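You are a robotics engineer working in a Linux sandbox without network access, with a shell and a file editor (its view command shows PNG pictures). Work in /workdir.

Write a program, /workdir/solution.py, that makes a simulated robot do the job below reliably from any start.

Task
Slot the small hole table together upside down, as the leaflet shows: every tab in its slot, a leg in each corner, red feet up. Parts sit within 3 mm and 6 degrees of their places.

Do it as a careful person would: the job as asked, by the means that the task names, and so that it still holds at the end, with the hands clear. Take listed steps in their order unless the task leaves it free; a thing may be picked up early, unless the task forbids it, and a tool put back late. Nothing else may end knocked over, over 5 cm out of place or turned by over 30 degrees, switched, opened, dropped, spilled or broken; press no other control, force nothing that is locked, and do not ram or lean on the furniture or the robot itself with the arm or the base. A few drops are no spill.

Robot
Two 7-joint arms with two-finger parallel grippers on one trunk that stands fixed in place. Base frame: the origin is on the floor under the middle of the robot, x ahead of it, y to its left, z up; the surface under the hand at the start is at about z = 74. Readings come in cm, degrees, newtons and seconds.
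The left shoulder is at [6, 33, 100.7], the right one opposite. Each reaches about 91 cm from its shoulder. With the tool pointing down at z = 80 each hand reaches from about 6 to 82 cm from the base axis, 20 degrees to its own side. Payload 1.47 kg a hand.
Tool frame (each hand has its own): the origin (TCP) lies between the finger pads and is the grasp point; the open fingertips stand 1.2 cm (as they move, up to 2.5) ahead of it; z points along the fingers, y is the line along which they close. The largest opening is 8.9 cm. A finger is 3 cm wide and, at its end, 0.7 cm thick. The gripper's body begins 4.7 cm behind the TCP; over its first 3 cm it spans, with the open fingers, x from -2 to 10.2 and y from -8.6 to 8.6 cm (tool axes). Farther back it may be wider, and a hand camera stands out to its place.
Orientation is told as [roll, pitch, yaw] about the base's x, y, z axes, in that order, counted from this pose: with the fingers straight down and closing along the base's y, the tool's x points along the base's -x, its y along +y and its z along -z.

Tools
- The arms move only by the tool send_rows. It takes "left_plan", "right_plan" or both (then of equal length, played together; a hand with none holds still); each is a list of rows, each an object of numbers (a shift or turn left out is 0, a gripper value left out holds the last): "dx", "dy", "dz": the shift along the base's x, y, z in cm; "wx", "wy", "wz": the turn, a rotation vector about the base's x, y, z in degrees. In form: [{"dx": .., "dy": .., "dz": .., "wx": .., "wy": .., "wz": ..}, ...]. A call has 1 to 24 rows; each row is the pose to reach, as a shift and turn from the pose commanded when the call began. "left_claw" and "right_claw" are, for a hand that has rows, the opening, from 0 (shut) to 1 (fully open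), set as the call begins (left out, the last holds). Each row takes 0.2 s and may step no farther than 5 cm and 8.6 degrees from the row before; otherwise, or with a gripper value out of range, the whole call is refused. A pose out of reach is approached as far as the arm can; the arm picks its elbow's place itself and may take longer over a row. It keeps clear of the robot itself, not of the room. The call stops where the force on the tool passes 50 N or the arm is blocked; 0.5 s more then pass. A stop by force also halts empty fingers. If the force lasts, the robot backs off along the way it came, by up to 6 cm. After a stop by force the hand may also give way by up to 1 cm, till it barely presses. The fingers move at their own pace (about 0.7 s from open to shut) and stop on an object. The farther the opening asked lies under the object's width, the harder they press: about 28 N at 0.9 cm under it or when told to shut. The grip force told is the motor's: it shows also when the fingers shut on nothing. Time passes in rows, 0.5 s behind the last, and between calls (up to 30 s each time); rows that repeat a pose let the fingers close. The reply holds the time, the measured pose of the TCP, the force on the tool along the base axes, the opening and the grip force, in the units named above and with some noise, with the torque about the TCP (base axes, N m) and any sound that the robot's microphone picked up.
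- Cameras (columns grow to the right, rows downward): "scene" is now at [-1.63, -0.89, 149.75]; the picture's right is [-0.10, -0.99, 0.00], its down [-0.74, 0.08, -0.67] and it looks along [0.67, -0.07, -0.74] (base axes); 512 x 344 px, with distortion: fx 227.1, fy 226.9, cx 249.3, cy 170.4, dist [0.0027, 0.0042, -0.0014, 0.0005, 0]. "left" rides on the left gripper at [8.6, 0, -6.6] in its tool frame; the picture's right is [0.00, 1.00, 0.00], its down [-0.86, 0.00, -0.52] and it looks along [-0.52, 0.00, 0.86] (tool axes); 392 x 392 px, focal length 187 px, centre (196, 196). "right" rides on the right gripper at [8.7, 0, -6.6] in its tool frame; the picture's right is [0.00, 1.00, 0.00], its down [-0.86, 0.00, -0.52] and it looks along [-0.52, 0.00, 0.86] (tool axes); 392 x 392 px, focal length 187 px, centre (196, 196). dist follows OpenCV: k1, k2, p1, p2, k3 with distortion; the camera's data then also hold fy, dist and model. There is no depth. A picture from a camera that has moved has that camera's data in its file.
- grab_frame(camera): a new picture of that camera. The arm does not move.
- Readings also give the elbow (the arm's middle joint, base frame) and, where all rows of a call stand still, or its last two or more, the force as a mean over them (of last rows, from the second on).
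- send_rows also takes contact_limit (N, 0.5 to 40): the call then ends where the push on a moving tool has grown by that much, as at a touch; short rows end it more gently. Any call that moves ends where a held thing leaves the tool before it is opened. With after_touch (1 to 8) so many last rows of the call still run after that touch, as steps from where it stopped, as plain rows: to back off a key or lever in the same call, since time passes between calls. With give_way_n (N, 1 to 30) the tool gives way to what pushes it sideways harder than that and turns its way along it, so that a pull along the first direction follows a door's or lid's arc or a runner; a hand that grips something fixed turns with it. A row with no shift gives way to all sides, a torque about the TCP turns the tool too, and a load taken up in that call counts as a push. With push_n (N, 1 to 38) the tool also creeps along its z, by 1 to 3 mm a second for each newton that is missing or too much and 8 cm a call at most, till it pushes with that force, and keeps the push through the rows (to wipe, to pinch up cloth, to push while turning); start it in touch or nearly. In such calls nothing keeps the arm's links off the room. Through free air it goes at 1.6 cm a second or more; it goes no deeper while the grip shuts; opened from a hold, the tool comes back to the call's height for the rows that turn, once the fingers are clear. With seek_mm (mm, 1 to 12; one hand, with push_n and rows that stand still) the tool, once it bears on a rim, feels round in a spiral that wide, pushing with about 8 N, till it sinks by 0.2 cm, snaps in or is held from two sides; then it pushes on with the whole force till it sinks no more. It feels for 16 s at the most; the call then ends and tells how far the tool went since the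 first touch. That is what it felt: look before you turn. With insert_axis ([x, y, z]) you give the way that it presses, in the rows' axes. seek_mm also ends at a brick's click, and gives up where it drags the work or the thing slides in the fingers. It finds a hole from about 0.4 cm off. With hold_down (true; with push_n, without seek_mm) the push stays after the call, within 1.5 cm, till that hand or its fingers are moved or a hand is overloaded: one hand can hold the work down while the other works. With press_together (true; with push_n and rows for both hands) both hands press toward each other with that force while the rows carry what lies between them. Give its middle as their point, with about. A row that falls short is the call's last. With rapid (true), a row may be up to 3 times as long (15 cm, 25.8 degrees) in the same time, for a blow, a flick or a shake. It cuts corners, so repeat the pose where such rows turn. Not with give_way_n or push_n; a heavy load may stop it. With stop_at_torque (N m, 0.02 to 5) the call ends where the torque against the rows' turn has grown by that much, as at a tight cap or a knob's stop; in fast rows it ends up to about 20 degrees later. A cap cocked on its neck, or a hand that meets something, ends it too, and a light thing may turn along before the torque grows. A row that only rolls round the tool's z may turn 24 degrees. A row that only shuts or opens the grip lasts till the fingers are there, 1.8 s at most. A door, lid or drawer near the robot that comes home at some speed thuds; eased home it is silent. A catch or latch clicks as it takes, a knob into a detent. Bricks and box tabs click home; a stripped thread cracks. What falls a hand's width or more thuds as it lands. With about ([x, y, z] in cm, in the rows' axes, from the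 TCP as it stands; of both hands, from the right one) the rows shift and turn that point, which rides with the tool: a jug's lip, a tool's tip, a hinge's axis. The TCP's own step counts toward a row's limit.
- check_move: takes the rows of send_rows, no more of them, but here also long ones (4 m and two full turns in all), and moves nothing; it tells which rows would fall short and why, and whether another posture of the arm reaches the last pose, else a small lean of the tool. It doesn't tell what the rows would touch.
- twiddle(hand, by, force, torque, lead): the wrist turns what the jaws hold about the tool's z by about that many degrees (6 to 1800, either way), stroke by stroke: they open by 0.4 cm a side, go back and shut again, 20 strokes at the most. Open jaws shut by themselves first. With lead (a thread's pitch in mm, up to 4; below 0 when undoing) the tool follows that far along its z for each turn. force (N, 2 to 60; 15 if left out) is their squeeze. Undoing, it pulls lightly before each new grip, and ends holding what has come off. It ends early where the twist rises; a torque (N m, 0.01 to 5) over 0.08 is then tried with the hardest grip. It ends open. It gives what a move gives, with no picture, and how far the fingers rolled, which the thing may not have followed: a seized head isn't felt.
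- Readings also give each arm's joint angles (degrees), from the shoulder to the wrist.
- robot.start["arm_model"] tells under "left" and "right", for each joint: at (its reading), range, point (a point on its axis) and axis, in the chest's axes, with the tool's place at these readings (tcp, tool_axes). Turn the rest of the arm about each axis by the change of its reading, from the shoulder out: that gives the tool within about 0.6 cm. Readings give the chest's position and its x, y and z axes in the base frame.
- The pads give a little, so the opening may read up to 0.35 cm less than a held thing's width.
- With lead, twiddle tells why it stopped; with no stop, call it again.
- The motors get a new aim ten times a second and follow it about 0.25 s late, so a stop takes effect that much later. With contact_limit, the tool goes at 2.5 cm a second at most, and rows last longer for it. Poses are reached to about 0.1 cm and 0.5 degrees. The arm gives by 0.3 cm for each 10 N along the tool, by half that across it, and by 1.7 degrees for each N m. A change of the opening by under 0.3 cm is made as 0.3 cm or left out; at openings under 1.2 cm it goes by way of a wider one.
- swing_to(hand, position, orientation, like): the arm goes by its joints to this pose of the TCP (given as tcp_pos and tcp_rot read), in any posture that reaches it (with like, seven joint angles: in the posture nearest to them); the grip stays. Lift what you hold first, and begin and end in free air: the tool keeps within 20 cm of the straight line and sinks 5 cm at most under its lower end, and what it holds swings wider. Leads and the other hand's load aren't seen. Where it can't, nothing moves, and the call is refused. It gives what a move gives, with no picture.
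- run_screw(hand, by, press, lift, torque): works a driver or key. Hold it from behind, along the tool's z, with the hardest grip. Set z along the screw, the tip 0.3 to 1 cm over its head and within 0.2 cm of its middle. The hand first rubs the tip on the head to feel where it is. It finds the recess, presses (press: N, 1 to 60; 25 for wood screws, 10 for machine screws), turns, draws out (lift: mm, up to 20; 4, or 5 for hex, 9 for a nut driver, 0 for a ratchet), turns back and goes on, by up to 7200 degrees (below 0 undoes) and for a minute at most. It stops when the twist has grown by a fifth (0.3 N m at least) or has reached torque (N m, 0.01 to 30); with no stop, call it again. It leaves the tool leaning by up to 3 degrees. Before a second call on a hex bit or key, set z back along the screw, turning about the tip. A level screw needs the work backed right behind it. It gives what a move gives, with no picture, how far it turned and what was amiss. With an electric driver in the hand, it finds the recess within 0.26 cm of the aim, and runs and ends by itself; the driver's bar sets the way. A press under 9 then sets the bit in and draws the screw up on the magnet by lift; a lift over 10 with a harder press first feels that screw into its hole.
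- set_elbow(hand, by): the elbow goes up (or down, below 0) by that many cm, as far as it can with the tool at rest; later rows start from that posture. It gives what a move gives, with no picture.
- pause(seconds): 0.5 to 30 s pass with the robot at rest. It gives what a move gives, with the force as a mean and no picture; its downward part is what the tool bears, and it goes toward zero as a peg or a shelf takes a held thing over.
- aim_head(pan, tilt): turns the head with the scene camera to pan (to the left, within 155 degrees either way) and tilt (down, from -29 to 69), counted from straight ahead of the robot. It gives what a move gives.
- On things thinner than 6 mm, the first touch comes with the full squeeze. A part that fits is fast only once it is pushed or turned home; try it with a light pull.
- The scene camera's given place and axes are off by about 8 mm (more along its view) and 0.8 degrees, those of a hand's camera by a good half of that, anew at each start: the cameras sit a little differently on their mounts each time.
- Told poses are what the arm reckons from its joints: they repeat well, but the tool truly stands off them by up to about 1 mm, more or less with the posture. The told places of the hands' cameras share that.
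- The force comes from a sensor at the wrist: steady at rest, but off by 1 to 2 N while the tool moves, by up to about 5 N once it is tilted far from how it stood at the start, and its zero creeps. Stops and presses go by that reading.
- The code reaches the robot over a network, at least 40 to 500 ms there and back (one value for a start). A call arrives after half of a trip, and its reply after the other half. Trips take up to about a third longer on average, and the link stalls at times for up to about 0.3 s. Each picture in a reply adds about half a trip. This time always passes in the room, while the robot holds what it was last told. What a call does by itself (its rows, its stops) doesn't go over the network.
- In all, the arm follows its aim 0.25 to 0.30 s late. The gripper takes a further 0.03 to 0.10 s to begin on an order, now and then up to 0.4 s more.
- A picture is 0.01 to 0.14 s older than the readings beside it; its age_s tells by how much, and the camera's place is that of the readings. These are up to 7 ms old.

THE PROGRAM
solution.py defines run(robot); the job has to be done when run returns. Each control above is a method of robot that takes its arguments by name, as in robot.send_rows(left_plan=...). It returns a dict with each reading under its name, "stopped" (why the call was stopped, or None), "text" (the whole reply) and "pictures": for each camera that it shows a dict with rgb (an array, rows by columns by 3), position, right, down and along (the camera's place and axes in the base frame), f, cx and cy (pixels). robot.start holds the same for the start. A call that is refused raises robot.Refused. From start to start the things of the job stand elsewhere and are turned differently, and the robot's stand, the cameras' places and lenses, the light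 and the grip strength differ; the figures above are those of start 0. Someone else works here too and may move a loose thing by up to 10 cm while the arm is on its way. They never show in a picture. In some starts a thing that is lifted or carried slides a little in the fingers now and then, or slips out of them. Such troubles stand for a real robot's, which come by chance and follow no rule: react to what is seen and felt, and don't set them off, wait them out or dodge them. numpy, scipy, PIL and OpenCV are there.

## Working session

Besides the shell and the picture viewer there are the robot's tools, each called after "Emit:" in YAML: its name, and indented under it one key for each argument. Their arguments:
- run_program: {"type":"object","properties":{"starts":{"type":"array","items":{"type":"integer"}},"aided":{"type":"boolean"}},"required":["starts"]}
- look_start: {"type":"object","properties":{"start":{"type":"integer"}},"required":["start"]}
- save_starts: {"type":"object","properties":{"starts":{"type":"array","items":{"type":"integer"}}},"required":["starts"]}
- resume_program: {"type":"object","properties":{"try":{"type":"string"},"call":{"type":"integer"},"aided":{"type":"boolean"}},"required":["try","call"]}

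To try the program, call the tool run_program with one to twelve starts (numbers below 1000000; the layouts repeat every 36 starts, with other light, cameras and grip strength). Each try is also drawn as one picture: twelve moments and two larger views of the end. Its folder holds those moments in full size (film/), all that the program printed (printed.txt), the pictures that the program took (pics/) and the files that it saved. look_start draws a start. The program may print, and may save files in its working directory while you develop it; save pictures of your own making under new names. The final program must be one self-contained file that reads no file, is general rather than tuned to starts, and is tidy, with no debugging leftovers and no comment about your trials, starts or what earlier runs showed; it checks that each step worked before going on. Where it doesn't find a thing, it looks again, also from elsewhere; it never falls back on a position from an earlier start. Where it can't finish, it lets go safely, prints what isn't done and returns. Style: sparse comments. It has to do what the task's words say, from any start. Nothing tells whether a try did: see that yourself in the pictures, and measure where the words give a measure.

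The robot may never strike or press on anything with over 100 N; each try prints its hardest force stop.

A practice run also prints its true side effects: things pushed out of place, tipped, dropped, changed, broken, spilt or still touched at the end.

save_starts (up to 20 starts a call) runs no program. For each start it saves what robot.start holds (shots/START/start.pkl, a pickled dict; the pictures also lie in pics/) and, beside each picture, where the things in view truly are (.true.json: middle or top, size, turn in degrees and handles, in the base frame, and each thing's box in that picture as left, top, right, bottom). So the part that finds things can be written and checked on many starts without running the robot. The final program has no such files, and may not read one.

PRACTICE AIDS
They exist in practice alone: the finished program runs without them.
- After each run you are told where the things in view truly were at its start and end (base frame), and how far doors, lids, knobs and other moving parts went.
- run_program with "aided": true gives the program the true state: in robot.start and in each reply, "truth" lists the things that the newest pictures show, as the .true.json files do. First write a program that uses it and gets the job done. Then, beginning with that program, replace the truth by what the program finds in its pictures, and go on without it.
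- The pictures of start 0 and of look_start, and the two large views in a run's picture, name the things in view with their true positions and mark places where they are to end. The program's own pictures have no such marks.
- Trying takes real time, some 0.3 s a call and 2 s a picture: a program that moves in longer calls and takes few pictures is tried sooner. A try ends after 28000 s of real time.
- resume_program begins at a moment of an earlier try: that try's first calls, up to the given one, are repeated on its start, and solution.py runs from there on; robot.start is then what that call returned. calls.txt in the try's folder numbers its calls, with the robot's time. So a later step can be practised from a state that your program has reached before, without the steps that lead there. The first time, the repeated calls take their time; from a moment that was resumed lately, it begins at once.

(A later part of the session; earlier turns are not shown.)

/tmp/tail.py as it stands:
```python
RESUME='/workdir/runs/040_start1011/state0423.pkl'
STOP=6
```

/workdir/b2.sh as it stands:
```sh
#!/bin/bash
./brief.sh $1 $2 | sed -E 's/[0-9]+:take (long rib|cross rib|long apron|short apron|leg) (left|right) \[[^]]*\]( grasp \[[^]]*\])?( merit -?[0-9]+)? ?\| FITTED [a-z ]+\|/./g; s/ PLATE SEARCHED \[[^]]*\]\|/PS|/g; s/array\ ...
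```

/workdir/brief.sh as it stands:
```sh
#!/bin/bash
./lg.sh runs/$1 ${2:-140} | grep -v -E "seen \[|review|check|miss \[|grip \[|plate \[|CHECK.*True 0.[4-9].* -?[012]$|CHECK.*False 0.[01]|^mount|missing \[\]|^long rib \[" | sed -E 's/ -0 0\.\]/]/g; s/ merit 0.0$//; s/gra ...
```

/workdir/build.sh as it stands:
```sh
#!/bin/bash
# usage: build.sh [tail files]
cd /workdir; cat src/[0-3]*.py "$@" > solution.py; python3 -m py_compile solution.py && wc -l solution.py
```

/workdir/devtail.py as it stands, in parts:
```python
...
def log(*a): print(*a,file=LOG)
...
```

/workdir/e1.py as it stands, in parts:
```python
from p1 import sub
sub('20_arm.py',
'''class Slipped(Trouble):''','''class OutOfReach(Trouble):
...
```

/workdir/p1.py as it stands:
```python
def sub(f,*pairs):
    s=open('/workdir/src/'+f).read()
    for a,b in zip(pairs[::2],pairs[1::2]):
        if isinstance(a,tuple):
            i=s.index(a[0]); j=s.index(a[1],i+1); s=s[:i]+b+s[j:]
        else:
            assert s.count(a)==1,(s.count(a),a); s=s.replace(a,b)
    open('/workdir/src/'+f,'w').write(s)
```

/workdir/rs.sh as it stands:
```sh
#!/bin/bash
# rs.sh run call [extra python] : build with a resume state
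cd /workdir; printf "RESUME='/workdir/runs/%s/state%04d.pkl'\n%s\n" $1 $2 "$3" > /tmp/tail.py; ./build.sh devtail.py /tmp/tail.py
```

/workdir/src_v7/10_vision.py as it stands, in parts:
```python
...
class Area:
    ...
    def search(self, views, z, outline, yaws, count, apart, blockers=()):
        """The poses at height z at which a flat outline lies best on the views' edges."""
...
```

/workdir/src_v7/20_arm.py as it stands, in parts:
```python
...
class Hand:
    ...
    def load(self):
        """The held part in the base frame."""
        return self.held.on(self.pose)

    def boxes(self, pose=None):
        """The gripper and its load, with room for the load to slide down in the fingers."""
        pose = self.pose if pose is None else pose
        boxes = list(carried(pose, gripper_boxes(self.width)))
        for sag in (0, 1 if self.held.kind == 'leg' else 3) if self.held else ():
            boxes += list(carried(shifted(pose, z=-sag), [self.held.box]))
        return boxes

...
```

```bash
cd /workdir && cat src/10_vision.py src/11_stray.py
```

```text
# ---------------------------------------------------------------- vision

def directions(picture):
    """Edge directions as complex numbers of twice their normal's angle, from 0 (faint) to 1 in size."""
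    slope = cv2.Sobel(picture, -1, 1, 0) + 1j * cv2.Sobel(picture, -1, 0, 1)
    return (slope ** 2).sum(2) / ((np.abs(slope) ** 2).sum(2) + 70 ** 2)


class View:
    """A picture with its camera. mount holds that camera's offset from its told place."""

    def __init__(self, picture, mount=None, blockers=()):
        self.rgb = np.asarray(picture['rgb'], np.float32)
        self.directions = directions(self.rgb)
        self.told = np.eye(4)
        axes = np.column_stack([picture[key] for key in ('right', 'down', 'along')])
        self.told[:3] = np.c_[Rotation.from_matrix(axes).as_matrix(), picture['position']]
        self.focal = np.array([picture['f'], picture.get('fy', picture['f'])])
        self.centre = np.array([picture['cx'], picture['cy']]) - 0.5
        self.radial = np.asarray(picture.get('dist', (0, 0)))[:2]
        self.mount = np.zeros(6) if mount is None else mount
        self.blockers = list(blockers)

    @property
    def pose(self):
        return self.told @ frame(*self.mount)

    def pixels(self, points):
        """Where points of the camera's frame fall in the picture."""
        flat = points[..., :2] / np.maximum(points[..., 2:], 0.1)
        square = np.minimum((flat ** 2).sum(-1, keepdims=True), 4)
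        return flat * (1 + square * (self.radial[0] + square * self.radial[1])) * self.focal + self.centre

    def project(self, points):
        return self.pixels(apply(inverse(self.pose), points))

    def on_level(self, pixel, z):
        pose = self.pose
        ray = (pixel - self.centre) / self.focal @ pose[:3, :2].T + pose[:3, 2]
        return pose[:3, 3] + ray * (z - pose[2, 3]) / np.minimum(ray[..., 2:], -1e-3)

    def shows(self, points, blockers=()):
        pixels = self.project(points)
        seen = ((pixels > 3) & (pixels < np.array(self.rgb.shape[1::-1]) - 4)).all(1)
        seen[seen] = ~hidden(self.pose[:3, 3], points[seen], self.blockers + list(blockers))
        return seen

    def colours(self, pixels):
        rows = np.clip(pixels, -9, 999).astype(np.float32).reshape(len(pixels), -1, 2)
        found = cv2.remap(self.rgb, rows, None, cv2.INTER_CUBIC, borderMode=cv2.BORDER_REPLICATE)
        return found.reshape(pixels.shape[:-1] + (3,))


class Sight:
    """The edges of a part that one view shows."""

    def __init__(self, view, part, blockers=()):
        edges = EDGES[part.kind]
        self.view = view
        to_camera = inverse(view.pose) @ part.pose
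        sight = inverse(to_camera)[:3, 3] - edges[:, :3]
        face, wall = ((sight * edges[:, i:i + 3]).sum(1) > 0 for i in (6, 9))
        self.edges = edges
        pixels, normals = self.normals(to_camera)
        below = view.pixels(apply(to_camera, edges[:, :3] - edges[:, 6:9] * edges[:, 12:13]))
        width = np.abs(((below - pixels) * normals).sum(1))
        keep = edges[np.arange(len(edges)), 13 + face + 2 * wall] > 0
        # A wall that is only a pixel wide blurs into its edge.
        keep &= ~(wall & (width > 0.3) & (width < 1.5))
        # Seen edge on, a strip shows only its top.
        if part.kind in STRIPS:
            keep &= (np.abs(sight[:, 1]) > 0.06 * np.linalg.norm(sight, axis=1)) | (edges[:, 2] > -0.01)
        self.edges = edges[keep & view.shows(apply(part.pose, edges[:, :3]), blockers)]

    def normals(self, to_camera):
        pixels = self.view.pixels(apply(to_camera, self.edges[:, :3]))
        along = self.view.pixels(apply(to_camera, self.edges[:, :3] + 0.01 * self.edges[:, 3:6])) - pixels
        along /= np.linalg.norm(along, axis=1, keepdims=True) + 1e-12
        return pixels, along[:, ::-1] * [1, -1]

    def likeness(self, to_camera):
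        """For each edge, from -1 to 1, how well the picture shows it right where it is expected."""
        pixels, normals = self.normals(to_camera)
        shown = map_coordinates(self.view.directions, pixels.T[::-1], order=1)
        return (shown * (normals @ [1, -1j]) ** 2).real

    def locate(self, to_camera, reach):
        """Finds each edge within reach pixels of where it is expected."""
        self.found = np.zeros(len(self.edges), bool)
        self.pixels, self.across = self.normals(to_camera)
        if not len(self.edges):
            return
        steps = np.arange(-reach - 1, reach + 1.01, 0.25)
        grid = (self.pixels[:, None, None] + steps[:, None, None] * self.across[:, None, None]
                + np.array([[-1], [0], [1]]) * (self.across[:, ::-1] * [1, -1])[:, None, None])
        # Blur is even on both sides of an edge only in linear light.
        light = np.maximum(self.view.colours(grid).mean(2), 1) ** 2.2
        profile = light / (2.2 * light.mean((1, 2), keepdims=True) ** (1.2 / 2.2))
        slope, steps = np.linalg.norm(profile[:, 4:] - profile[:, :-4], axis=2), steps[2:-2]
        before, here, after = slope[:, :-2], slope[:, 1:-1], slope[:, 2:]
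        merit = here * (here >= before) * (here > after) * np.exp(-(steps[1:-1] / reach) ** 2)
        best = np.arange(len(merit)), merit.argmax(1)
        bend = np.minimum(before[best] - 2 * here[best] + after[best], -1e-6)
        offset = steps[1:-1][best[1]] + 0.125 * (before[best] - after[best]) / bend
        self.found = merit[best] > 8
        self.pixels = self.pixels + offset[:, None] * self.across

    def misses(self, to_camera):
        expected = self.view.pixels(apply(to_camera, self.edges[self.found, :3]))
        return ((self.pixels[self.found] - expected) * self.across[self.found]).sum(1)


def fit(sights, transforms, spread, reaches=(4, 3, 2, 1.5), located=False):
    """Finds the small offsets x, about spread in size, at which the part-to-camera transforms(x)
    lay the sights on their pictures. Returns x, and the share and count of edges that agree."""
    spread = np.asarray(spread, float)
    x = np.zeros(len(spread))

    def misses(offsets):
        return np.concatenate([s.misses(t) for s, t in zip(sights, transforms(offsets * spread))])

    for reach in reaches:
        if not located:
            for sight, transform in zip(sights, transforms(x * spread)):
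                sight.locate(transform, reach)
        miss = misses(x)
        slopes = np.column_stack([(misses(x + d) - miss) / 0.01 for d in 0.01 * np.eye(len(x))])
        change = np.zeros(len(x))
        for _ in range(6):
            weight = 4 / (1 + ((miss + slopes @ change) / (0.2 * reach)) ** 2)
            weighted = slopes.T * weight
            change = -np.linalg.solve(weighted @ slopes + np.eye(len(x)), weighted @ miss + x)
        x += change
    for sight, transform in zip(sights, transforms(x * spread)):
        sight.count = int((np.abs(sight.misses(transform)) < 0.6).sum())
    count = sum(sight.count for sight in sights)
    return x * spread, count / max(1, sum(len(sight.edges) for sight in sights)), count


def refine(part, views, blockers=(), spread=(1, 1, 0.03, 8, 0, 0), reaches=(4, 3, 2, 1.5), fitted=(), starts=()):
    """Fits a part to views; spread tells how free it is along and about its own axes. fitted lists
    the parts that ride on it, and starts further offsets to begin from."""
    places = [frame()] + [seat.pose for seat in fitted]
    group = [part] + [seat.on(part.pose) for seat in fitted]
    boxes = [member.box for member in group]
    sights = [Sight(view, member, list(blockers) + boxes[:i] + boxes[i + 1:])
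              for view in views for i, member in enumerate(group)]
    best = None
    for start in (frame(), *starts):
        to_cameras = [inverse(view.pose) @ part.pose @ start for view in views]
        x, support, count = fit(sights, lambda x: [to_camera @ frame(*x) @ place for to_camera in to_cameras
                                                   for place in places], spread, reaches)
        if best is None or count > 1.1 * best.count:
            best = Part(part.kind, part.pose @ start @ frame(*x))
            best.support, best.count, best.sights = support, count, sights
            best.counts = [sight.count for sight in sights]
    return best


def leaning(roll):
    return frame(z=-STRIP_BODY, roll=roll) @ frame(z=STRIP_BODY)


def refit(part, views, blockers, spread):
    """Fits a part from several starts, since neighbouring edges are easily taken for each other."""
    starts = [frame(y=0.35), frame(y=-0.35)]
    if part.kind == 'leg':
        starts += [frame(0.35), frame(-0.35)]
    else:
        starts += [leaning(roll) for roll in (8, -8) if spread[5]]
        starts += [frame(x) for x in (0.7, -0.7, 1.4, -1.4, 2.1, -2.1) if spread[0] > 0.3]
    seen = refine(part, views, blockers, spread, starts=starts)
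    seen.support *= not lacks_foot(seen, views, blockers)
    return seen


def presence(part, views, blockers):
    """How well the views show a part in its place, from -1 to 1, and by what angle it leans there.
    None if they show too little of that place."""
    sights = [Sight(view, part, blockers) for view in views]
    if sum(len(sight.edges) for sight in sights) < 30:
        return None

    def likeness(offset):
        return np.concatenate([s.likeness(inverse(s.view.pose) @ part.pose @ offset) for s in sights]).mean()

    best, lean = max((likeness(leaning(roll)), roll) for roll in ([0] if part.kind == 'leg' else range(-16, 17)))
    raised = max(likeness(frame(z=z, tilt=tilt)) for z, tilt in ((0.5, 0), (0.3, 2), (0.3, -2)))
    return best * (raised < best + 0.05 and not lacks_foot(part, views, blockers)), lean


class Area:
    """A level patch of the table, in square cells."""

    def __init__(self, xs, ys, cell=0.2):
        self.cell = cell
        self.points = np.stack(np.meshgrid(np.arange(*xs, cell), np.arange(*ys, cell)), -1)

    @classmethod
    def around(cls, pose, radius, cell=0.2):
        x, y = pose[:2, 3]
        return cls((x - radius, x + radius), (y - radius, y + radius), cell)

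    def picture(self, view, z, blockers=()):
        """The view as seen from straight above at height z, and which cells it shows."""
        points = np.dstack([self.points, np.full(self.points.shape[:2], z)])
        coarse = points[::3, ::3]
        seen = view.shows(coarse.reshape(-1, 3), blockers).reshape(coarse.shape[:2]).astype(np.uint8)
        seen = cv2.resize(seen, points.shape[1::-1], interpolation=cv2.INTER_NEAREST)
        return view.colours(view.project(points)), cv2.erode(seen, np.ones((5, 5))) > 0

    def directions(self, views, z, blockers=()):
        total, count = 0, 0
        for view in views:
            picture, seen = self.picture(view, z, blockers)
            total = total + seen * directions(picture)
            count = count + seen
        return total / np.maximum(count, 1)

    def search(self, views, z, outline, yaws, count, apart, blockers=()):
        """The poses at height z at which a flat outline lies best on the views' edges."""
        size = self.points.shape[:2]
        pad = int(np.abs(outline[:, :2]).max() * 1.5 / self.cell)
        shape = [fft.next_fast_len(n + pad) for n in size]
        spectrum = fft.fft2(self.directions(views, z, blockers).astype(np.complex64), shape)
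        best, best_yaw = np.full(size, -1.0), np.zeros(size)
        for yaw in yaws:
            spin = np.exp(1j * np.radians(yaw))
            at = -(outline[:, :2] @ [1, 1j]) * spin / self.cell
            stamp = np.zeros(shape, np.complex64)
            np.add.at(stamp, (np.rint(at.imag).astype(int), np.rint(at.real).astype(int)),
                      -np.conj((outline[:, 2:] @ [1, 1j]) * spin) ** 2 / len(outline))
            score = fft.ifft2(spectrum * fft.fft2(stamp)).real[:size[0], :size[1]]
            best_yaw[score > best] = yaw
            best = np.maximum(best, score)
        found = []
        for _ in range(count):
            cell = np.unravel_index(best.argmax(), size)
            pose = frame(*self.points[cell], z, best_yaw[cell])
            found.append((pose, best[cell]))
            local = np.abs((self.points - pose[:2, 3]) @ pose[:2, :2])
            best[(local < apart).all(2)] = -1
        return found

    def bare_table(self, views, blockers):
        """For each cell, how far it lies from anything that is neither table nor among the blockers."""
        votes = np.zeros(self.points.shape[:2])
        for view in views:
            picture, seen = self.picture(view, TABLE, [grown(b, 0.6) for b in blockers])
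            # Seen at a slant, a table's side would pass for its top.
            seen &= np.linalg.norm(self.points - view.pose[:2, 3], axis=2) < 0.75 * (view.pose[2, 3] - TABLE)
            shade = np.log(cv2.GaussianBlur(picture, (0, 0), 0.7).clip(0) + 8)
            tint = shade - shade[..., 1:2] * (1, 0, 1)
            warm = seen & (tint[..., 0] - tint[..., 2] > 0.3)
            if warm.sum() > 100:
                wood = (np.abs(tint - np.median(tint[warm], 0)) < (0.12, 0.7, 0.2)).all(2)
                votes += seen * np.where(wood, 1.1, -1)
        bare = votes > 0
        for b in blockers:
            gap = (np.abs((self.points - b[:2, 3]) @ b[:2, :3]) - b[3, :3]).max(2)
            bare |= (gap < 1.5) | (gap < 4) & (votes == 0)
        return cv2.distanceTransform(np.pad(bare, 1).astype(np.uint8), cv2.DIST_L2, 5)[1:-1, 1:-1] * self.cell

    def value(self, cells, points):
        index = (np.atleast_2d(points)[:, :2] - self.points[0, 0]) / self.cell
        return map_coordinates(cells, index.T[::-1], order=1)


def top_outline(kind, face=frame()):
    """The outline of the part's face that lies level on top when the part has the pose face."""
    edges = EDGES[kind]
    points, along = apply(face, edges[:, :3]), edges[:, 3:6] @ face[:3, :3].T
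    keep = (np.abs(points[:, 2]) < 0.01) & (np.abs(along[:, 2]) < 0.01)
    return np.c_[points[keep, :2], along[keep, :2]]


def find_plate(views, area, blockers=(), spread=(1, 1, 0.03, 8, 0, 0), fitted=(), yaws=range(0, 180, 2)):
    """The plate, with the parts fitted in it, or None."""
    guesses = [pose for pose, _ in area.search(views, PLATE_TOP, top_outline('plate'), yaws, 4, 2, blockers)]
    tops = [top_outline(seat.kind, shifted(seat.pose, z=-STRIP_BODY)) for seat in fitted if seat.kind != 'leg']
    if len(tops) > 2:
        found = area.search(views, PLATE_TOP + STRIP_BODY, np.vstack(tops), yaws, 4, 2, blockers)
        guesses += [shifted(pose, z=-STRIP_BODY) for pose, _ in found]
    fits = [Part('plate', pose) for pose in guesses]
    for _ in range(2):
        fits = [refine(plate, views, blockers, spread, fitted=fitted) for plate in fits]
    best = max(fits, key=lambda plate: plate.count)
    return best if best.support > (0.52 if fitted else 0.6) and best.count > 60 else None


def calibrate(plates):
    """From one hand's separate fits of the resting plate: its camera's mount, and the plate."""
    sights = [plate.sights[0] for plate in plates]
    start = frame(*plates[0].pose[:2, 3], PLATE_TOP, heading(plates[0].pose))
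    starts = [start @ frame(yaw=180 * round((heading(plate.pose) - heading(start)) / 180)) for plate in plates]

    def transforms(x):
        return [inverse(sight.view.told @ frame(*x[:6])) @ shifted(pose, *x[6:9] + sag) @ frame(yaw=x[9])
                for sight, pose, sag in zip(sights, starts, x[10:].reshape(-1, 3))]

    spread = [1, 1, 1, 1, 1, 1, 3, 3, 0.1, 3] + [0.03] * 3 * len(sights)
    x, support, _ = fit(sights, transforms, spread, (100, 10, 3, 1.5, 1.5), located=True)
    return x[:6], Part('plate', shifted(start, *x[6:9]) @ frame(yaw=x[9])), support


def is_red(view, level=0.28):
    red, green, blue = cv2.split(cv2.GaussianBlur(view.rgb, (0, 0), 0.8))
    return (red - np.maximum(green, blue)) > level * (red + green + blue + 30)


def lacks_foot(part, views, blockers):
    """Whether the part is a leg and the views show no red where its foot should be."""
    if part.kind != 'leg':
        return False
    points = apply(part.pose, np.c_[circle(0, 0, 1.1)[:, :2], np.full(12, -FOOT / 2)])
    blockers = [box(part.pose, (-2.2, 2.2), (-2.2, 2.2), (-FOOT, -FOOT - LEG_BODY)), *blockers]
    red = []
    for view in views:
        column, row = np.rint(view.project(points[view.shows(points, blockers)])).astype(int).T
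        red += list(cv2.dilate(is_red(view, 0.17).astype(np.uint8), np.ones((3, 3)))[row, column])
    return len(red) > 5 and np.mean(red) < 0.3


def red_spots(view):
    """The middles and areas, in pixels, of the picture's red patches."""
    _, _, stats, middles = cv2.connectedComponentsWithStats(is_red(view).astype(np.uint8))
    return zip(middles[1:], stats[1:, cv2.CC_STAT_AREA])


def find_standing_legs(views, blockers=(), base=TABLE):
    top, legs = base + LEG_BODY + FOOT, []
    for view in views:
        eye = view.pose
        for middle, area in red_spots(view):
            spot = view.on_level(middle, top - FOOT / 4)
            ray = spot - eye[:3, 3]
            depth = ray @ eye[:3, 2]
            expected = np.pi * (FOOT_RADIUS * view.focal[0]) ** 2 * -ray[2] / depth ** 3
            if not 0.6 < area / expected < 2 or any(np.linalg.norm(leg.pose[:2, 3] - spot[:2]) < 2.5 for leg in legs):
                continue
            fits = [refine(Part('leg', frame(*spot[:2], top, yaw)), views, blockers, (0.5, 0.5, 0.01, 10, 0, 0))
                    for yaw in range(0, 90, 15)]
            best = max(fits, key=lambda leg: leg.count)
            if best.support > 0.45 and best.count > 40:
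                legs.append(best)
    return legs


def tell_strip(line_pose, views, kinds, blockers):
    """Which strip lies along that line, and where on it, going by holes, notches and ends."""
    best = None
    for kind in kinds:
        sights = [Sight(view, Part(kind, line_pose), blockers) for view in views]
        for sight in sights:
            sight.edges = sight.edges[np.abs(sight.edges[:, 3]) < 0.9]
        starts = [inverse(sight.view.pose) @ line_pose for sight in sights]
        for x in np.arange(-4, 4.01, 0.15):
            scores = np.concatenate([s.likeness(start @ frame(x)) for s, start in zip(sights, starts)])
            score = scores.sum() / (len(scores) + 20)
            if best is None or score > best.likeness:
                best = Part(kind, line_pose @ frame(x))
                best.likeness = score
    return best


def find_upright_strips(views, area, top, kinds, count, blockers=()):
    """Strips that stand on edge with their top at that height."""
    found = area.search(views, top, top_outline('short apron'), np.arange(0, 180, 1.5), count, (14, 1.5), blockers)
    lines = [Part('short apron', pose) for pose, score in found if score > 0.4]
    strips = []
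    for strip in lines:
        others = [other.box for other in lines if other is not strip] + list(blockers)
        strip = refine(strip, views, others, (0.01, 0.2, 0.005, 2, 0, 0), (2, 1.5))
        strip = tell_strip(strip.pose, views, kinds, others)
        seen = refine(strip, views, others, (0.2, 0.2, 0.005, 2, 0, 0), (2, 1.5))
        if strip.likeness > 0.25 and sum(count > 40 for count in seen.counts) > 1:
            strips.append(seen)
    return strips


def clues(view, known, on_table):
    """What a view shows beyond the known parts, in four layers: two for the directions of edges,
    one for grey where table should be (below 0 for wood), and one for red."""
    size = view.rgb.shape[1::-1]
    grid = np.stack(np.meshgrid(*(np.arange(1, n, 2) - 0.5 for n in size)), -1)
    ground = view.on_level(grid.reshape(-1, 2), TABLE + 0.05)
    boxes = [part.box for part in known]

    def enlarged(mask, margin):
        mask = cv2.resize(mask.reshape(grid.shape[:2]).astype(np.uint8), size)
        return cv2.erode(mask, np.ones((margin, margin)))

    free = enlarged(~hidden(view.pose[:3, 3], ground, view.blockers), 7)
    open_ground = enlarged(~hidden(view.pose[:3, 3], ground, boxes), 3)
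    table = enlarged(on_table(ground), 3) * free
    shade = np.log(cv2.GaussianBlur(view.rgb, (0, 0), 0.8) + 15)
    warmth = shade[..., 0] - shade[..., 2]
    wood = np.percentile(warmth[table * open_ground > 0], 60) if (table * open_ground).any() else 0.5
    red = is_red(view)
    grey = np.clip((wood - 0.25 - warmth) / 0.1, -1, 1) * ~red
    edges = table * cv2.dilate((grey >= 0).astype(np.uint8), np.ones((5, 5)))
    for part in known:
        lines = EDGES[part.kind][view.shows(apply(part.pose, EDGES[part.kind][:, :3]), boxes)]
        ends = [view.project(apply(part.pose, lines[:, :3] + side * lines[:, 3:6])) for side in (-0.3, 0.3)]
        cv2.polylines(edges, np.rint(np.stack(ends, 1)).astype(np.int32), False, 0, 3)
    edges = edges * directions(200 * shade)
    layers = edges.real, edges.imag, np.where(grey > 0, open_ground * table, free) * grey, red * open_ground
    return np.dstack(layers).astype(np.float32)


def surface(kind):
    """Points on a part's grey body and on its red foot."""
    if kind == 'leg':
        body = list(itertools.product((-1.4, 1.4), (-1.4, 1.4), np.arange(-10.4, -1, 1.1)))
        return np.array(body), np.c_[circle(0, 0, 1.2, count=8)[:, :2], np.full(8, -0.2)]
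    end, _, _, radius, holes, *_ = STRIPS[kind]
    body = [(x, 0, z) for x in np.linspace(0.4 - end, end - 0.4, int(1.4 * end)) for z in (-0.4, -2.25, -4.1)
            if z != -2.25 or np.abs(np.subtract(holes, x)).min() > radius + 0.3]
    return np.array(body), np.zeros((0, 3))


class Stray:
    """Looks for a part that may lie anyhow: random guesses at its pose climb toward the clues."""

    def __init__(self, kind, views, known, on_table):
        self.kind, self.views = kind, views
        self.boxes = [part.box for part in known]
        self.clues = [clues(view, known, on_table) for view in views]
        self.rng = np.random.default_rng(0)
        shape = Part(kind, frame()).box
        self.centre, self.half = shape[:3, 3], shape[3, :3]

    def guesses(self, near, radius, count):
        rng = self.rng
        roll = rng.choice([0, 90, -90], count) + rng.uniform(-60, 60, count) * (rng.random(count) < 0.4)
        tilt = rng.uniform(-45, 45, count) * (rng.random(count) < 0.35) * (self.kind != 'leg')
        turns = Rotation.from_euler('ZYX', np.c_[rng.uniform(0, 360, count), tilt, roll], degrees=True).as_matrix()
        heights = TABLE + rng.choice([0.3, 0.3, 0.3, 1.5, 3, 5.2], count) + np.abs(turns[:, 2]) @ self.half
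        return turns, np.c_[near[:2] + rng.uniform(-radius, radius, (count, 2)), heights]

    def scores(self, turns, centres, layers, step):
        edges = EDGES[self.kind]
        edges = edges[(edges[:, 7] < 0.5) | (self.kind == 'leg')][::step]
        body, foot = surface(self.kind)
        points = (np.vstack([edges[:, :3], body, foot]) - self.centre).T.astype(np.float32)
        first, second = len(edges), len(edges) + len(body)
        total = 0
        for view, layer in zip(self.views, layers):
            turn = (view.pose[:3, :3].T @ turns).astype(np.float32)
            x, y, z = (turn @ points + apply(inverse(view.pose), centres)[..., None].astype(np.float32)).swapaxes(0, 1)
            x, y = x / np.maximum(z, 1), y / np.maximum(z, 1)
            (fx, fy), (cx, cy) = view.focal.tolist(), view.centre.tolist()
            shown = cv2.remap(layer, x * fx + cx, y * fy + cy, cv2.INTER_LINEAR)
            dx, dy, dz = (turn @ edges[:, 3:6].T.astype(np.float32)).swapaxes(0, 1)
            dx, dy = dx - x[:, :first] * dz, dy - y[:, :first] * dz
            fitting = (shown[:, :first, 0] * (dy * dy - dx * dx) - shown[:, :first, 1] * 2 * dx * dy)
            total += (fitting / (dx * dx + dy * dy + 0.05)).mean(1)
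            total += shown[:, first:second, 2].mean(1) * 0.5 + shown[:, second:, 3].sum(1) * 0.04
        return total / len(self.views)

    def part(self, turn, centre):
        pose = frame(*centre - turn @ self.centre)
        pose[:3, :3] = turn
        return Part(self.kind, pose)

    def climb(self, turns, centres, layers, step, size):
        rng, half = self.rng, self.half
        score = self.scores(turns, centres, layers, step)
        swing = 35 / np.hypot(np.roll(half, 1), np.roll(half, 2))
        for _ in range(100):
            scale = size * rng.choice([0.3, 1, 2]) * (rng.random((len(turns), 6)) < 0.6)
            change = rng.normal(0, 1, scale.shape) * scale * np.r_[0.3 + half / 15, swing]
            flip = np.diag([1, -1, -1]) if rng.random() < 0.1 else np.eye(3)
            turned = turns @ flip @ Rotation.from_rotvec(change[:, 3:], degrees=True).as_matrix()
            moved = centres + (turns @ change[:, :3, None])[..., 0]
            moved[:, 2] = np.maximum(moved[:, 2], TABLE - 0.2 + np.abs(turned[:, 2]) @ half)
            new = self.scores(turned, moved, layers, step)
            better = new > score
            turns[better], centres[better], score[better] = turned[better], moved[better], new[better]
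        return score

    def candidates(self, near, radius):
        turns, centres = self.guesses(near, radius, 150000)
        for blur, count, step in ((5, 800, 4), (2.5, 250, 2), (1.2, 60, 1)):
            layers = [cv2.GaussianBlur(clue, (0, 0), blur) * np.float32([1 + blur / 2] * 2 + [1, 1]) for clue in self.clues]
            score = np.concatenate([self.scores(turns[i:i + 3000], centres[i:i + 3000], layers, step)
                                    for i in range(0, len(turns), 3000)])
            best = self.distinct(turns, centres, score, count, 0.3 + blur / 4)
            if not best:
                return []
            turns, centres = turns[best], centres[best]
            score = self.climb(turns, centres, layers, step, blur / 5)
        return [self.part(turns[i], centres[i]) for i in self.distinct(turns, centres, score, 8, 0.6)]

    def distinct(self, turns, centres, score, count, overlap):
        """The best guesses that differ from each other and don't lie inside known parts."""
        order = np.argsort(-score)[:4 * count + 60]
        keys = np.rint(np.c_[centres[order] / 1.5, 3 * turns[order, :, 2]])
        order = order[np.sort(np.unique(keys, axis=0, return_index=True)[1])][:2 * count + 30]
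        return [i for i in order if clearance([self.part(turns[i], centres[i]).box], self.boxes) > -overlap][:count]

    def settle(self, part):
        """Fits the part closely: square to the table if it looks so, else at any slant."""
        free = refit(part, self.views, self.boxes, (0.3, 0.3, 0.3, 3, 3, 4))
        if not free.support:
            return free
        free = refine(free, self.views, self.boxes, (0.2, 0.2, 0.2, 2, 2, 3), (2, 1.5))
        up = free.pose[2, :3]
        axis = np.round(up)
        if up @ axis < np.cos(np.radians(10)) or np.abs(axis).sum() != 1:
            return free
        level = frame()
        level[:3, :3] = Rotation.from_rotvec(np.cross(axis, up)).as_matrix()
        level = free.pose @ frame(*self.centre) @ level @ frame(*-self.centre)
        level = refit(Part(part.kind, level), self.views, self.boxes, (0.3, 0.3, 0.3, *3 * np.abs(axis[::-1])))
        return level if level.support > free.support - 0.04 else free

    def find(self, near, hints=(), radius=14):
        """The likely parts, each with a merit; hints are parts at poses worth a look."""
        found = list(hints) + self.candidates(near, radius)
        if self.kind == 'leg':
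            found += [Part('leg', part.pose @ frame(z=-LEG_BODY - 2 * FOOT, roll=180)) for part in found]
        found = [self.settle(part) for part in found]
        layers = [cv2.GaussianBlur(clue, (0, 0), 1.2) * np.float32([1.6, 1.6, 1, 1]) for clue in self.clues]
        for part in found:
            part.score = self.scores(part.pose[None, :3, :3], part.centre[None], layers, 1)[0]
            part.merit = part.score * part.support ** 2
        self.found = found  # dev
        return [part for part in found if part.support > 0.5 and part.count > 70 and part.merit > 0.1]
```

```bash
cd /workdir && for f in runs/0[2-4]*/printed.txt; do n=$(grep -c "no longer there" $f); [ $n -gt 0 ] && echo "$f $n $(grep -c slipped $f)"; done; ls runs | wc -l; cat runs/0[3-4]*/printed.txt | sed -E 's/(long|short|cross) (rib|apron)/strip/' | sort | uniq -c | sort -rn | head -30
```

```text
runs/020_start0/printed.txt 1 0
runs/022_start40/printed.txt 2 0
runs/022_start41/printed.txt 12 1
runs/025_start41/printed.txt 3 2
runs/025_start75/printed.txt 1 2
runs/033_start84/printed.txt 2 2
runs/035_start1024/printed.txt 1 2
runs/040_start1011/printed.txt 1 1
101
     33 The table is assembled.
     11 Setback: a strip slipped out of the fingers
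     10 Setback: the fingers missed the strip
      5 Setback: the hand could not get to where it was going
      5 Setback: the arm could not unwind
      4 Setback: the fingers had no room at a strip
      4 Setback: a leg slipped out of the fingers
      3 Setback: the leg was no longer there
      2 Setback: the strip touched nothing
      2 Setback: the plate did not show
      2 Setback: it found no way there; nothing moved
      1 Setback: the strip was no longer there
      1 Not done: 2 x strip, 4 x leg (dev: stop).
      1 Not done: 2 x strip, 2 x long apron, 2 x short apron, 4 x leg (dev: stop).
      1 Not done: 2 x strip, 2 x cross rib, 2 x long apron, 2 x short apron, 4 x leg (the fingers missed the long apron).
      1 Not done: 1 x strip, 4 x leg (dev: repeated the fingers missed the short apron).
      1 Not done: 1 x strip, 4 x leg (dev: repeated the fingers had no room at a short apron).
      1 Not done: 1 x strip, 4 x leg (dev: repeated the arm could not unwind).
      1 Not done: 1 x strip, 2 x short apron, 4 x leg (dev: repeated the fingers missed the long apron).
```

```bash
cd /workdir && cat > t27.py <<'EOF'
import json,glob,re,numpy as np
def truth(n):
    th={}
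    for c in ['scene','left','right']:
        for t in json.load(open(f'shots/{n}/pics/000_{c}.true.json'))['things']: th[(t['name'],tuple(t['centre']))]=t
    return th
for f in sorted(glob.glob('runs/0[2-4]*/log.txt')):
    n=int(re.search(r'start(\d+)',f).group(1))%36
    L=[l for l in open(f) if 'missing' in l and 'rib' in l]
    if not L: continue
    T=truth(n); out=[]
    for kind,v in re.findall(r'(long rib|cross rib|long apron|short apron|leg) \[([^]]*)\]',L[0]):
        p=np.array(v.split(),float)[:2]
        d=min([np.linalg.norm(p-c[:2]) for (nm,c) in T if kind in nm]+[99])
        if d>.5: out.append((kind,p,round(d,1)))
    miss=L[0].split('missing')[1].strip()
    if out or miss!='[]': print(f,out,miss)
EOF
python3 t27.py; for r in 020_start0 022_start40; do grep -B4 -A3 "no longer there" runs/$r/log.txt | cut -c1-170 | head -24; done
```

```text
runs/030_start98/log.txt [] ['long rib']
   FITTED leg [ 0.02  0.02 -0.08  0.81  0.34  0.03] 0.85 41
== call 477
take leg right [ 41.04 -42.88  84.99  89.8 ] grasp [ 0. 30.] merit -1.0
   seen [-0.15 -0.15 -0.   -0.  ] 0.04 3 F [ 0.5  0.6 -0.6]
GAVE UP the leg was no longer there
 [  37.95   48.02  112.02 -159.5    -0.1     0.4 ] F [ 0.  -0.1 -0.1] T [-0.01 -0.01  0.  ] w 8.88 
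 [ 41.11 -42.83  89.69  90.2   29.7    0.1 ] F [ 0.5  0.6 -0.6] T [-0.1   0.02 -0.06] w 6.44 
   seen [ 0.08  0.54 -0.   -0.02 -0.    0.  ] 0.48 82 F [-0.9  0.5 -0.3]
   seen [ 0.28 -0.34 -0.    0.   -0.    0.  ] 0.58 100 F [-0.7  0.4 -0.3]
   seen [ 0.04  0.37 -0.    0.04 -0.    0.  ] 0.53 73 F [-0.6  0.3 -0.2]
   seen [ 0.13  0.08 -0.   -0.19 -0.    0.  ] 0.36 50 F [-0.7  0.1 -0.4]
TROUBLE the long rib was no longer there
   plate [54.94  9.16 74.63 82.86] 0.97 1519
   review cross rib [-0.02  0.17  0.01  0.08 -0.    0.  ] 0.79 309
   review short apron [ 0.    0.17  0.02  0.08 -0.    0.  ] 0.81 374
--
   gripped [  75.1     1.2    76.57 -135.5    14.8     0.  ] F [0.9 0.2 2.1] T [ 0.01 -0.08 -0.04] w 5.0 
   grip [-0.17 -0.06  0.09 -0.33 -0.22 -0.43] 0.24 28
take long rib left [ 51.86   0.23  86.24 119.77   0.14  44.86] grasp [ 0.5  0.  -0.6  0.  15.   0. ] merit 1.4
   seen [-0.09  0.41  0.05  0.66  0.22  1.14] 0.14 26 F [-0.3  0.  -0.1]
TROUBLE the long rib was no longer there
   plate [54.98  9.04 74.61 82.7 ] 0.87 935
   review leg [-0.01  0.05 -0.    0.13 -0.    0.  ] 0.84 203
== call 362
```

```bash
cd /workdir && cat > /tmp/e.py <<'EOF'
from p1 import sub
sub('20_arm.py', '''        for sag in (0, 1 if self.held.kind == 'leg' else 3) if self.held else ():
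''', '''        for sag in (0, 3) if self.held else ():
''')
EOF
python3 /tmp/e.py; grep -E "^== call|^take|missing" runs/042_start1029/log.txt | cut -c1-130
```

```text
long rib [61.95 42.55 79.4   0.04] 0.82 long rib [61.94 35.75 79.42  0.06] 0.74 cross rib [61.95 -3.42 79.41  0.1 ] 0.83 cross rib
== call 47
take long rib left [  61.95   42.55   79.4  -179.96   -0.      0.  ] grasp [ 0.   0.  -0.6  0.  25.   0. ] merit 0.0
== call 83
take long rib left [  61.94   35.75   79.42 -179.94   -0.      0.  ] grasp [ 0.   0.  -0.6  0.  25.   0. ] merit 0.0
== call 120
take cross rib left [  61.95   -3.42   79.41 -179.9    -0.      0.  ] grasp [ 0.   0.  -0.6  0.  25.   0. ] merit 0.0
== call 158
take cross rib left [  61.93  -10.2    79.41 -180.     -0.      0.  ] grasp [ 0.   0.  -0.6  0.  25.   0. ] merit 0.0
== call 198
take long apron left [  61.94   39.15   79.41 -179.99   -0.      0.  ] grasp [ 0.   0.  -0.6  0.  35.   0. ] merit -0.8
== call 237
take long apron left [  61.94   32.36   79.43 -179.94   -0.      0.  ] grasp [ 0.   0.  -0.6  0.  25.   0. ] merit -1.9
== call 276
take short apron left [  61.93  -13.6    79.4  -179.99   -0.      0.  ] grasp [ 0.   0.  -0.6  0.  25.   0. ] merit 0.0
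== call 315
take short apron left [  61.94   -6.81   79.41 -179.96   -0.      0.  ] grasp [ 0.   0.  -0.6  0.  25.   0. ] merit 0.0
== call 356
take leg left [ 47.34  10.7   84.99 123.68  -0.     0.  ] grasp [ 0.   0.  -1.4  0.  15.   0. ] merit 0.0
== call 388
take leg left [ 49.93 -21.3   84.99 145.64  -0.     0.  ] grasp [ 0.   0.  -1.4  0.  15.   0. ] merit 0.0
== call 418
take leg right [  76.77  -18.56   85.   -154.68   -0.      0.  ] grasp [ 0.   0.  -1.4  0.  15.   0. ] merit 0.0
== call 450
take leg left [  42.11   23.02   84.99 -150.03   -0.      0.  ] grasp [ 0.   0.  -1.4  0.  15.   0. ] merit -0.4
== call 482
```

```bash
cd /workdir && ./rs.sh 042_start1029 120 "
def patch(job):
    job.plate=Part('plate',shifted(job.plate.pose,-6,5)@frame(yaw=14))
    for leg in job.loose_legs():
        if distance(leg.pose,frame(47.3,10.7,85))<2: leg.pose=shifted(leg.pose,-5,-8)
        if distance(leg.pose,frame(49.9,-21.3,85))<2: leg.pose=shifted(leg.pose,3,-2.5)
"
```

```text
2216 solution.py
```

Emit:
resume_program:
  try: "042_start1029"
  call: 120

```text
start 1029: the program ran to its end; ended at 898 s after 414 calls; force stops 0; side effects: none; picture: runs/043_start1029/film.png
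truly, at the start (base frame, cm): slotted hole plate middle [64.1, 12.9, 74.3], turned -99.0 degrees; long rib middle [62.0, 42.6, 76.9], turned 0.0 degrees; long apron middle [62.0, 39.2, 76.9], turned 0.0 degrees; long rib middle [62.0, 35.8, 76.9], turned 0.0 degrees; long apron middle [62.0, 32.4, 76.9], turned 0.0 degrees; cross rib middle [62.0, -3.4, 76.9], turned 0.0 degrees; short apron middle [62.0, -6.8, 76.9], turned 0.0 degrees; cross rib middle [62.0, -10.2, 76.9], turned 0.0 degrees; short apron middle [62.0, -13.6, 76.9], turned 0.0 degrees; square tube leg middle [50.0, -21.3, 79.5], turned 57.0 degrees; square tube leg middle [76.9, -18.6, 79.5], turned -64.0 degrees; square tube leg middle [42.1, 23.1, 79.5], turned -150.0 degrees; square tube leg middle [47.3, 10.7, 79.5], turned -147.0 degrees
truly, at the end (base frame, cm): slotted hole plate middle [64.1, 12.9, 74.3], turned -99.0 degrees; long rib middle [59.1, 13.7, 76.6], turned -99.0 degrees; long apron middle [54.6, 14.4, 76.6], turned -99.0 degrees; long rib middle [69.0, 12.1, 76.6], turned -99.0 degrees; long apron middle [73.4, 11.4, 76.6], turned -99.0 degrees; cross rib middle [65.2, 20.3, 76.6], turned -9.0 degrees; short apron middle [62.1, 1.0, 76.6], turned -9.0 degrees; cross rib middle [62.9, 5.5, 76.6], turned -9.0 degrees; short apron middle [66.0, 24.8, 76.6], turned -9.0 degrees; square tube leg middle [72.8, 21.5, 80.1], turned 81.0 degrees; square tube leg middle [55.3, 4.4, 80.1], turned -99.0 degrees; square tube leg middle [58.4, 23.8, 80.1], turned 81.0 degrees; square tube leg middle [69.6, 2.1, 80.1], turned -99.0 degrees; knurled nut middle [52.6, -50.0, 74.8], turned -90.0 degrees; knurled nut middle [52.6, -43.0, 74.8], turned -90.0 degrees; blue hose middle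 [48.5, 64.5, 74.5]
Setback: the leg was no longer there
Setback: the leg was no longer there
The table is assembled.
```

```bash
cd /workdir && ./b2.sh 043_start1029 | cut -c1-1500; head -22 runs/043_start1029/log.txt | cut -c1-170
```

```text
120:take cross rib left [61 -3 79 -179] |PS| FITTED cross rib|.....357:take leg left [42 2 84 123] |TROUBLE the leg was no longer there| FOUND ('leg', [47, 10 , 84, -53, -0 , -0.])|...469:take leg left [52 -23 84 145] merit -1|TROUBLE the leg was no longer there| FOUND ('leg', [49, -21, 84, 55, -0 , -0.])|486:take leg left [49 -21 84 145 0 -0.] | UNWIND right [-142 -26 87 85 -152 -94 146]| FITTED leg|519:DONE|
== call 120
take cross rib left [  61.95   -3.42   79.41 -179.9    -0.      0.  ] grasp [ 0.   0.  -0.6  0.  25.   0. ] merit 0.0
   seen [-0.11  0.04  0.    0.04 -0.   -0.27] 0.82 100
   seen [ 0.   -0.04  0.   -0.04 -0.   -0.  ] 0.94 58
   seen [-0.02  0.04  0.    0.   -0.   -0.  ] 0.89 42
   gripped -0.1 [  62.02   -3.37   78.8  -179.9    24.9    -0.4 ] F [ 0.1 -0.2  0.5] T [0.02 0.02 0.01] w 0.41 
   gripped -0.1 [  62.02   -3.37   78.8  -179.9    24.9    -0.4 ] F [ 0.1 -0.2  0.5] T [0.02 0.02 0.01] w 0.41 
   grip [-0.    0.1   0.    0.12  0.    0.  ] 0.92 35
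   plate [58.16 17.84 74.59 95.04] 0.06 30
   PLATE SEARCHED [64.08 12.89 74.67 80.99 -0.    0.  ]
   miss [ 8.26 -3.41 -0.02 13.98  0.21 -0.09]
   grip [-0.04 -0.02  0.01  0.08  0.04 -0.  ] 0.92 34
   plate [64.09 12.88 74.68 80.99] 0.91 472
   miss [ 0.07 -0.1  -0.01 -0.01  0.04 -0.18]
   down [ 64.05  19.65  83.   170.7   25.    -0.3 ] F [ 0.2 -0.2 -1.4] T [ 0.02 -0.05  0.03] w 0.41 stopped in row 24 (left hand): the force on the tool changed by as muc
   SAG 0.03
   grip [ 0.01  0.   -0.   -0.08 -0.01  0.  ] 0.89 33
   plate [64.09 12.9  74.68 80.98] 0.91 386
   miss [ 0.01  0.01  0.08 -0.04  0.03 -0.27]
      [-0.01  0.08  5.19 -0.08  0.03 -0.18] F [-0.1  -0.02 -0.1 ] aim 5.2 
      [ 0.06  0.13  4.71 -0.08  0.03 -0.18] F [-0.13  0.18 -0.1 ] aim 4.75 
      [ 0.03  0.05  4.26 -0.04  0.03 -0.27] F [-0.08 -0.11  0.  ] aim 4.25 
```

```bash
cd /workdir && ./rs.sh 042_start1029 198 "
STOP=6
def patch(job):
    for k,part in enumerate([p for p in job.loose if p.kind=='long apron']):
        plan=job.parking_plan(job.ways_to_hold(part,pinches()[k:k+1]),0,[],look_ahead=True)
        log('plan',plan and plan.merit)
        if plan: job.park(plan)
"
```

```text
2217 solution.py
```

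Emit:
resume_program:
  try: "042_start1029"
  call: 198

```text
start 1029: the program ran to its end; ended at 679 s after 182 calls; force stops 0; side effects: none; picture: runs/044_start1029/film.png
truly, at the start (base frame, cm): slotted hole plate middle [64.1, 12.9, 74.3], turned -99.0 degrees; long rib middle [62.0, 42.6, 76.9], turned 0.0 degrees; long apron middle [62.0, 39.2, 76.9], turned 0.0 degrees; long rib middle [62.0, 35.8, 76.9], turned 0.0 degrees; long apron middle [62.0, 32.4, 76.9], turned 0.0 degrees; cross rib middle [62.0, -3.4, 76.9], turned 0.0 degrees; short apron middle [62.0, -6.8, 76.9], turned 0.0 degrees; cross rib middle [62.0, -10.2, 76.9], turned 0.0 degrees; short apron middle [62.0, -13.6, 76.9], turned 0.0 degrees; square tube leg middle [50.0, -21.3, 79.5], turned 57.0 degrees; square tube leg middle [76.9, -18.6, 79.5], turned -64.0 degrees; square tube leg middle [42.1, 23.1, 79.5], turned -150.0 degrees; square tube leg middle [47.3, 10.7, 79.5], turned -147.0 degrees
truly, at the end (base frame, cm): slotted hole plate middle [64.1, 12.9, 74.3], turned -99.0 degrees; long rib middle [59.1, 13.7, 76.6], turned -99.0 degrees; long apron middle [54.6, 14.4, 76.6], turned -99.0 degrees; long rib middle [69.0, 12.1, 76.6], turned -99.0 degrees; long apron middle [73.4, 11.4, 76.6], turned 81.0 degrees; cross rib middle [65.2, 20.3, 76.6], turned -9.0 degrees; short apron middle [62.0, -6.8, 76.9], turned 0.0 degrees; cross rib middle [62.8, 5.5, 76.6], turned -9.0 degrees; short apron middle [62.0, -13.6, 76.9], turned 0.0 degrees; square tube leg middle [50.0, -21.3, 79.5], turned 57.0 degrees; square tube leg middle [76.9, -18.6, 79.5], turned -64.0 degrees; square tube leg middle [42.1, 23.1, 79.5], turned -151.0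 degrees; square tube leg middle [47.3, 10.7, 79.5], turned -147.0 degrees; knurled nut middle [52.6, -50.0, 74.8], turned -90.0 degrees; knurled nut middle [52.6, -43.0, 74.8], turned -90.0 degrees; blue hose middle [48.5, 64.5, 74.5]
Setback: the long apron was no longer there
Not done: 2 x short apron, 4 x leg (dev: stop).
```

```bash
cd /workdir && grep -v "^      \[" runs/044_start1029/log.txt | grep -v "   check" | cut -c1-160 | head -70
```

```text
plan -2.5
park at [ 53.98  50.9   79.   180.    -0.     0.  ]
take long apron left [  61.94   39.15   79.41 -179.99   -0.      0.  ] grasp [0.   0.   1.94 0.   0.   0.  ] merit -2.5
   seen [-0.06 -0.04  0.    0.1  -0.    0.13] 0.81 159
   seen [ 0.   -0.    0.   -0.05  0.    0.  ] 0.9 71
   seen [ 0.    0.02  0.   -0.01  0.    0.  ] 0.92 69
   gripped -0.0 [  61.98   39.25   81.27 -180.      0.     -0.1 ] F [ 0.2 -0.2  0.4] T [-0.01  0.08  0.02] w 0.41 
   gripped -0.0 [  61.98   39.25   81.27 -180.      0.     -0.1 ] F [ 0.2 -0.2  0.4] T [-0.01  0.08  0.02] w 0.41 
   down [  54.09   50.98   80.87 -179.9     0.2    -0.1 ] F [ 0.2 -0.2 -2.4] T [ 0.01  0.   -0.02] w 0.41 stopped in row 8 (left hand): the force on the tool ch
plan -2.9
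park at [49.98 34.9  79.   90.   -0.    0.  ]
take long apron left [  61.94   32.36   79.43 -179.94   -0.      0.  ] grasp [0.   0.   1.54 0.   0.   0.  ] merit -2.9
   seen [-0.09 -0.    0.    0.04 -0.   -0.26] 0.85 167
   seen [ 0.   -0.03  0.   -0.06  0.   -0.  ] 0.92 73
   seen [ 0.   -0.01  0.    0.03  0.   -0.  ] 0.81 61
   gripped -1.0 [  62.04   32.35   80.97 -179.9     0.2    -0.2 ] F [0.1 0.9 0.2] T [ 0.03 -0.03  0.01] w 0.41 
   gripped -1.0 [  62.04   32.35   80.97 -179.9     0.2    -0.2 ] F [0.1 0.9 0.2] T [ 0.03 -0.03  0.01] w 0.41 
   down [50.02 34.87 80.55 89.6   0.3  -0.3 ] F [ 0.4 -0.4 -2.7] T [0.06 0.04 0.  ] w 0.41 stopped in row 7 (left hand): the force on the tool changed by as muc
== call 240
take long apron left [ 53.98  50.9   79.   180.    -0.     0.  ] grasp [ 0.   0.  -0.6  0.  35.   0. ] merit -0.8
   seen [-0.13  0.05  0.    0.04 -0.   -0.21] 0.82 116
   seen [-0.   -0.    0.   -0.06 -0.    0.  ] 0.84 58
   seen [ 0.   -0.03 -0.    0.01 -0.   -0.  ] 0.75 41
   gripped -0.3 [ 54.13  50.87  78.45 179.8   34.9   -0.5 ] F [ 0.5 -0.1  0.7] T [ 0.03 -0.02  0.03] w 0.41 
   gripped -0.3 [ 54.13  50.87  78.45 179.8   34.9   -0.5 ] F [ 0.5 -0.1  0.7] T [ 0.03 -0.02  0.03] w 0.41 
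   grip [-0.01 -0.04  0.    0.12  0.01  0.  ] 0.82 45
   plate [64.06 12.91 74.66 80.94] 0.83 484
   miss [-0.04 -0.07 -0.07  0.44  0.11 -0.08]
   down [55.71 14.24 83.55 81.2  34.9   0.  ] F [ 0.5 -0.1 -3. ] T [ 0.01  0.03 -0.06] w 0.41 stopped in row 24 (left hand): the force on the tool changed by as
   SAG 0.0
   grip [-0.01  0.02  0.   -0.1   0.02  0.  ] 0.86 42
   plate [64.05 12.88 74.64 80.94] 0.78 412
   miss [ 0.04 -0.01 -0.04 -0.22  0.12  0.  ]
   FITTED long apron
   plate [64.06 12.9  74.65 80.95] 0.86 543
   CHECK long apron True 0.75 0
== call 279
take long apron left [49.98 34.9  79.   90.   -0.    0.  ] grasp [ 0.   0.  -0.6  0.  25.   0. ] merit -2.0
   seen [ 0.21 -0.67 -0.05 -0.31  0.04 16.72] 0.42 64
   seen [ 0.   -0.1  -0.    0.58 -0.    0.  ] 0.43 34
   seen [-0.   -0.07  0.   -0.02 -0.    0.  ] 0.39 22
TROUBLE the long apron was no longer there
   plate [64.05 12.84 74.61 80.88] 0.84 1696
   review leg [-0.04  0.   -0.04  1.25 -0.    0.  ] 0.78 136
   review long apron [-0.09 -0.65  0.07 -0.09  0.09  8.27] 0.32 234
   FOUND ('long apron', array([ 44.79,  34.84,  74.26,  90.17,   0.  , -90.  ]), 0.9, 1.08)
== call 300
RESCUE long apron [ 44.79  34.84  74.26  90.17   0.   -90.  ]
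hand over at [  44.   -8.   86. -150.    0.  -45.]
take long apron left [ 44.79  34.84  74.26  90.17   0.   -90.  ] grasp [  0.    -2.48  -2.25 180.    -0.   -90.  ] merit 0.0
   seen [ 0.05 -0.03  0.02  0.02 -0.09  0.29] 0.86 119
   seen [-0.05  0.05  0.01  0.01  0.03 -0.08] 0.79 103
   gripped 2.3 [ 47.16  34.89  76.33 -90.    -0.1    0.  ] F [ 2.7 -0.3  2.3] T [-0.01  0.07  0.  ] w 4.48 
   gripped 2.3 [ 47.16  34.89  76.33 -90.    -0.1    0.  ] F [ 2.7 -0.3  2.3] T [-0.01  0.07  0.  ] w 4.48 
   grip [ 0.09  0.08  0.06  0.02 -0.19  0.35] 0.95 123
take long apron right [  43.99   -8.17   85.94 -150.     -0.47  -44.85] grasp [-6.   0.  -0.6  0.   0.   0. ] merit -2.1
   seen [ 0.01 -0.07  0.25 -0.01  1.2  -0.01] 0.93 76
   seen [ 0.    0.01 -0.16  0.01 -0.18  0.01] 0.82 50
   gripped -0.9 [  49.03   -4.97   85.7  -150.7     0.2   -44.9 ] F [0.6 0.7 0.4] T [-0.01  0.17  0.02] w 0.41 
   gripped -0.9 [  49.03   -4.97   85.7  -150.7     0.2   -44.9 ] F [0.6 0.7 0.4] T [-0.01  0.17  0.02] w 0.41 
== call 327
park at [ 61.98 -33.1   79.   180.    -0.     0.  ]
   down [ 68.01 -33.12  78.61 179.9   -0.2    0.  ] F [-0.3 -0.2 -2. ] T [ 0.03 -0.19  0.  ] w 0.41 stopped in row 8 (right hand): the force on the tool changed
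== call 336
take long apron right [ 61.98 -33.1   79.   180.    -0.     0.  ] grasp [ 0.   0.  -0.6  0.  45.   0. ] merit -4.1
   seen [ 0.09 -0.01  0.   -0.14 -0.    0.16] 0.9 113
   seen [-0.   -0.    0.    0.05  0.   -0.  ] 0.92 60
   seen [-0.01  0.01  0.   -0.   -0.   -0.  ] 0.94 50
   gripped 0.3 [ 61.92 -33.07  78.38 180.    45.2    0.2 ] F [-3.6  0.3  1.7] T [ 0.   -0.02 -0.04] w 0.41 
   gripped 0.3 [ 61.92 -33.07  78.38 180.    45.2    0.2 ] F [-3.6  0.3  1.7] T [ 0.   -0.02 -0.04] w 0.41 
```

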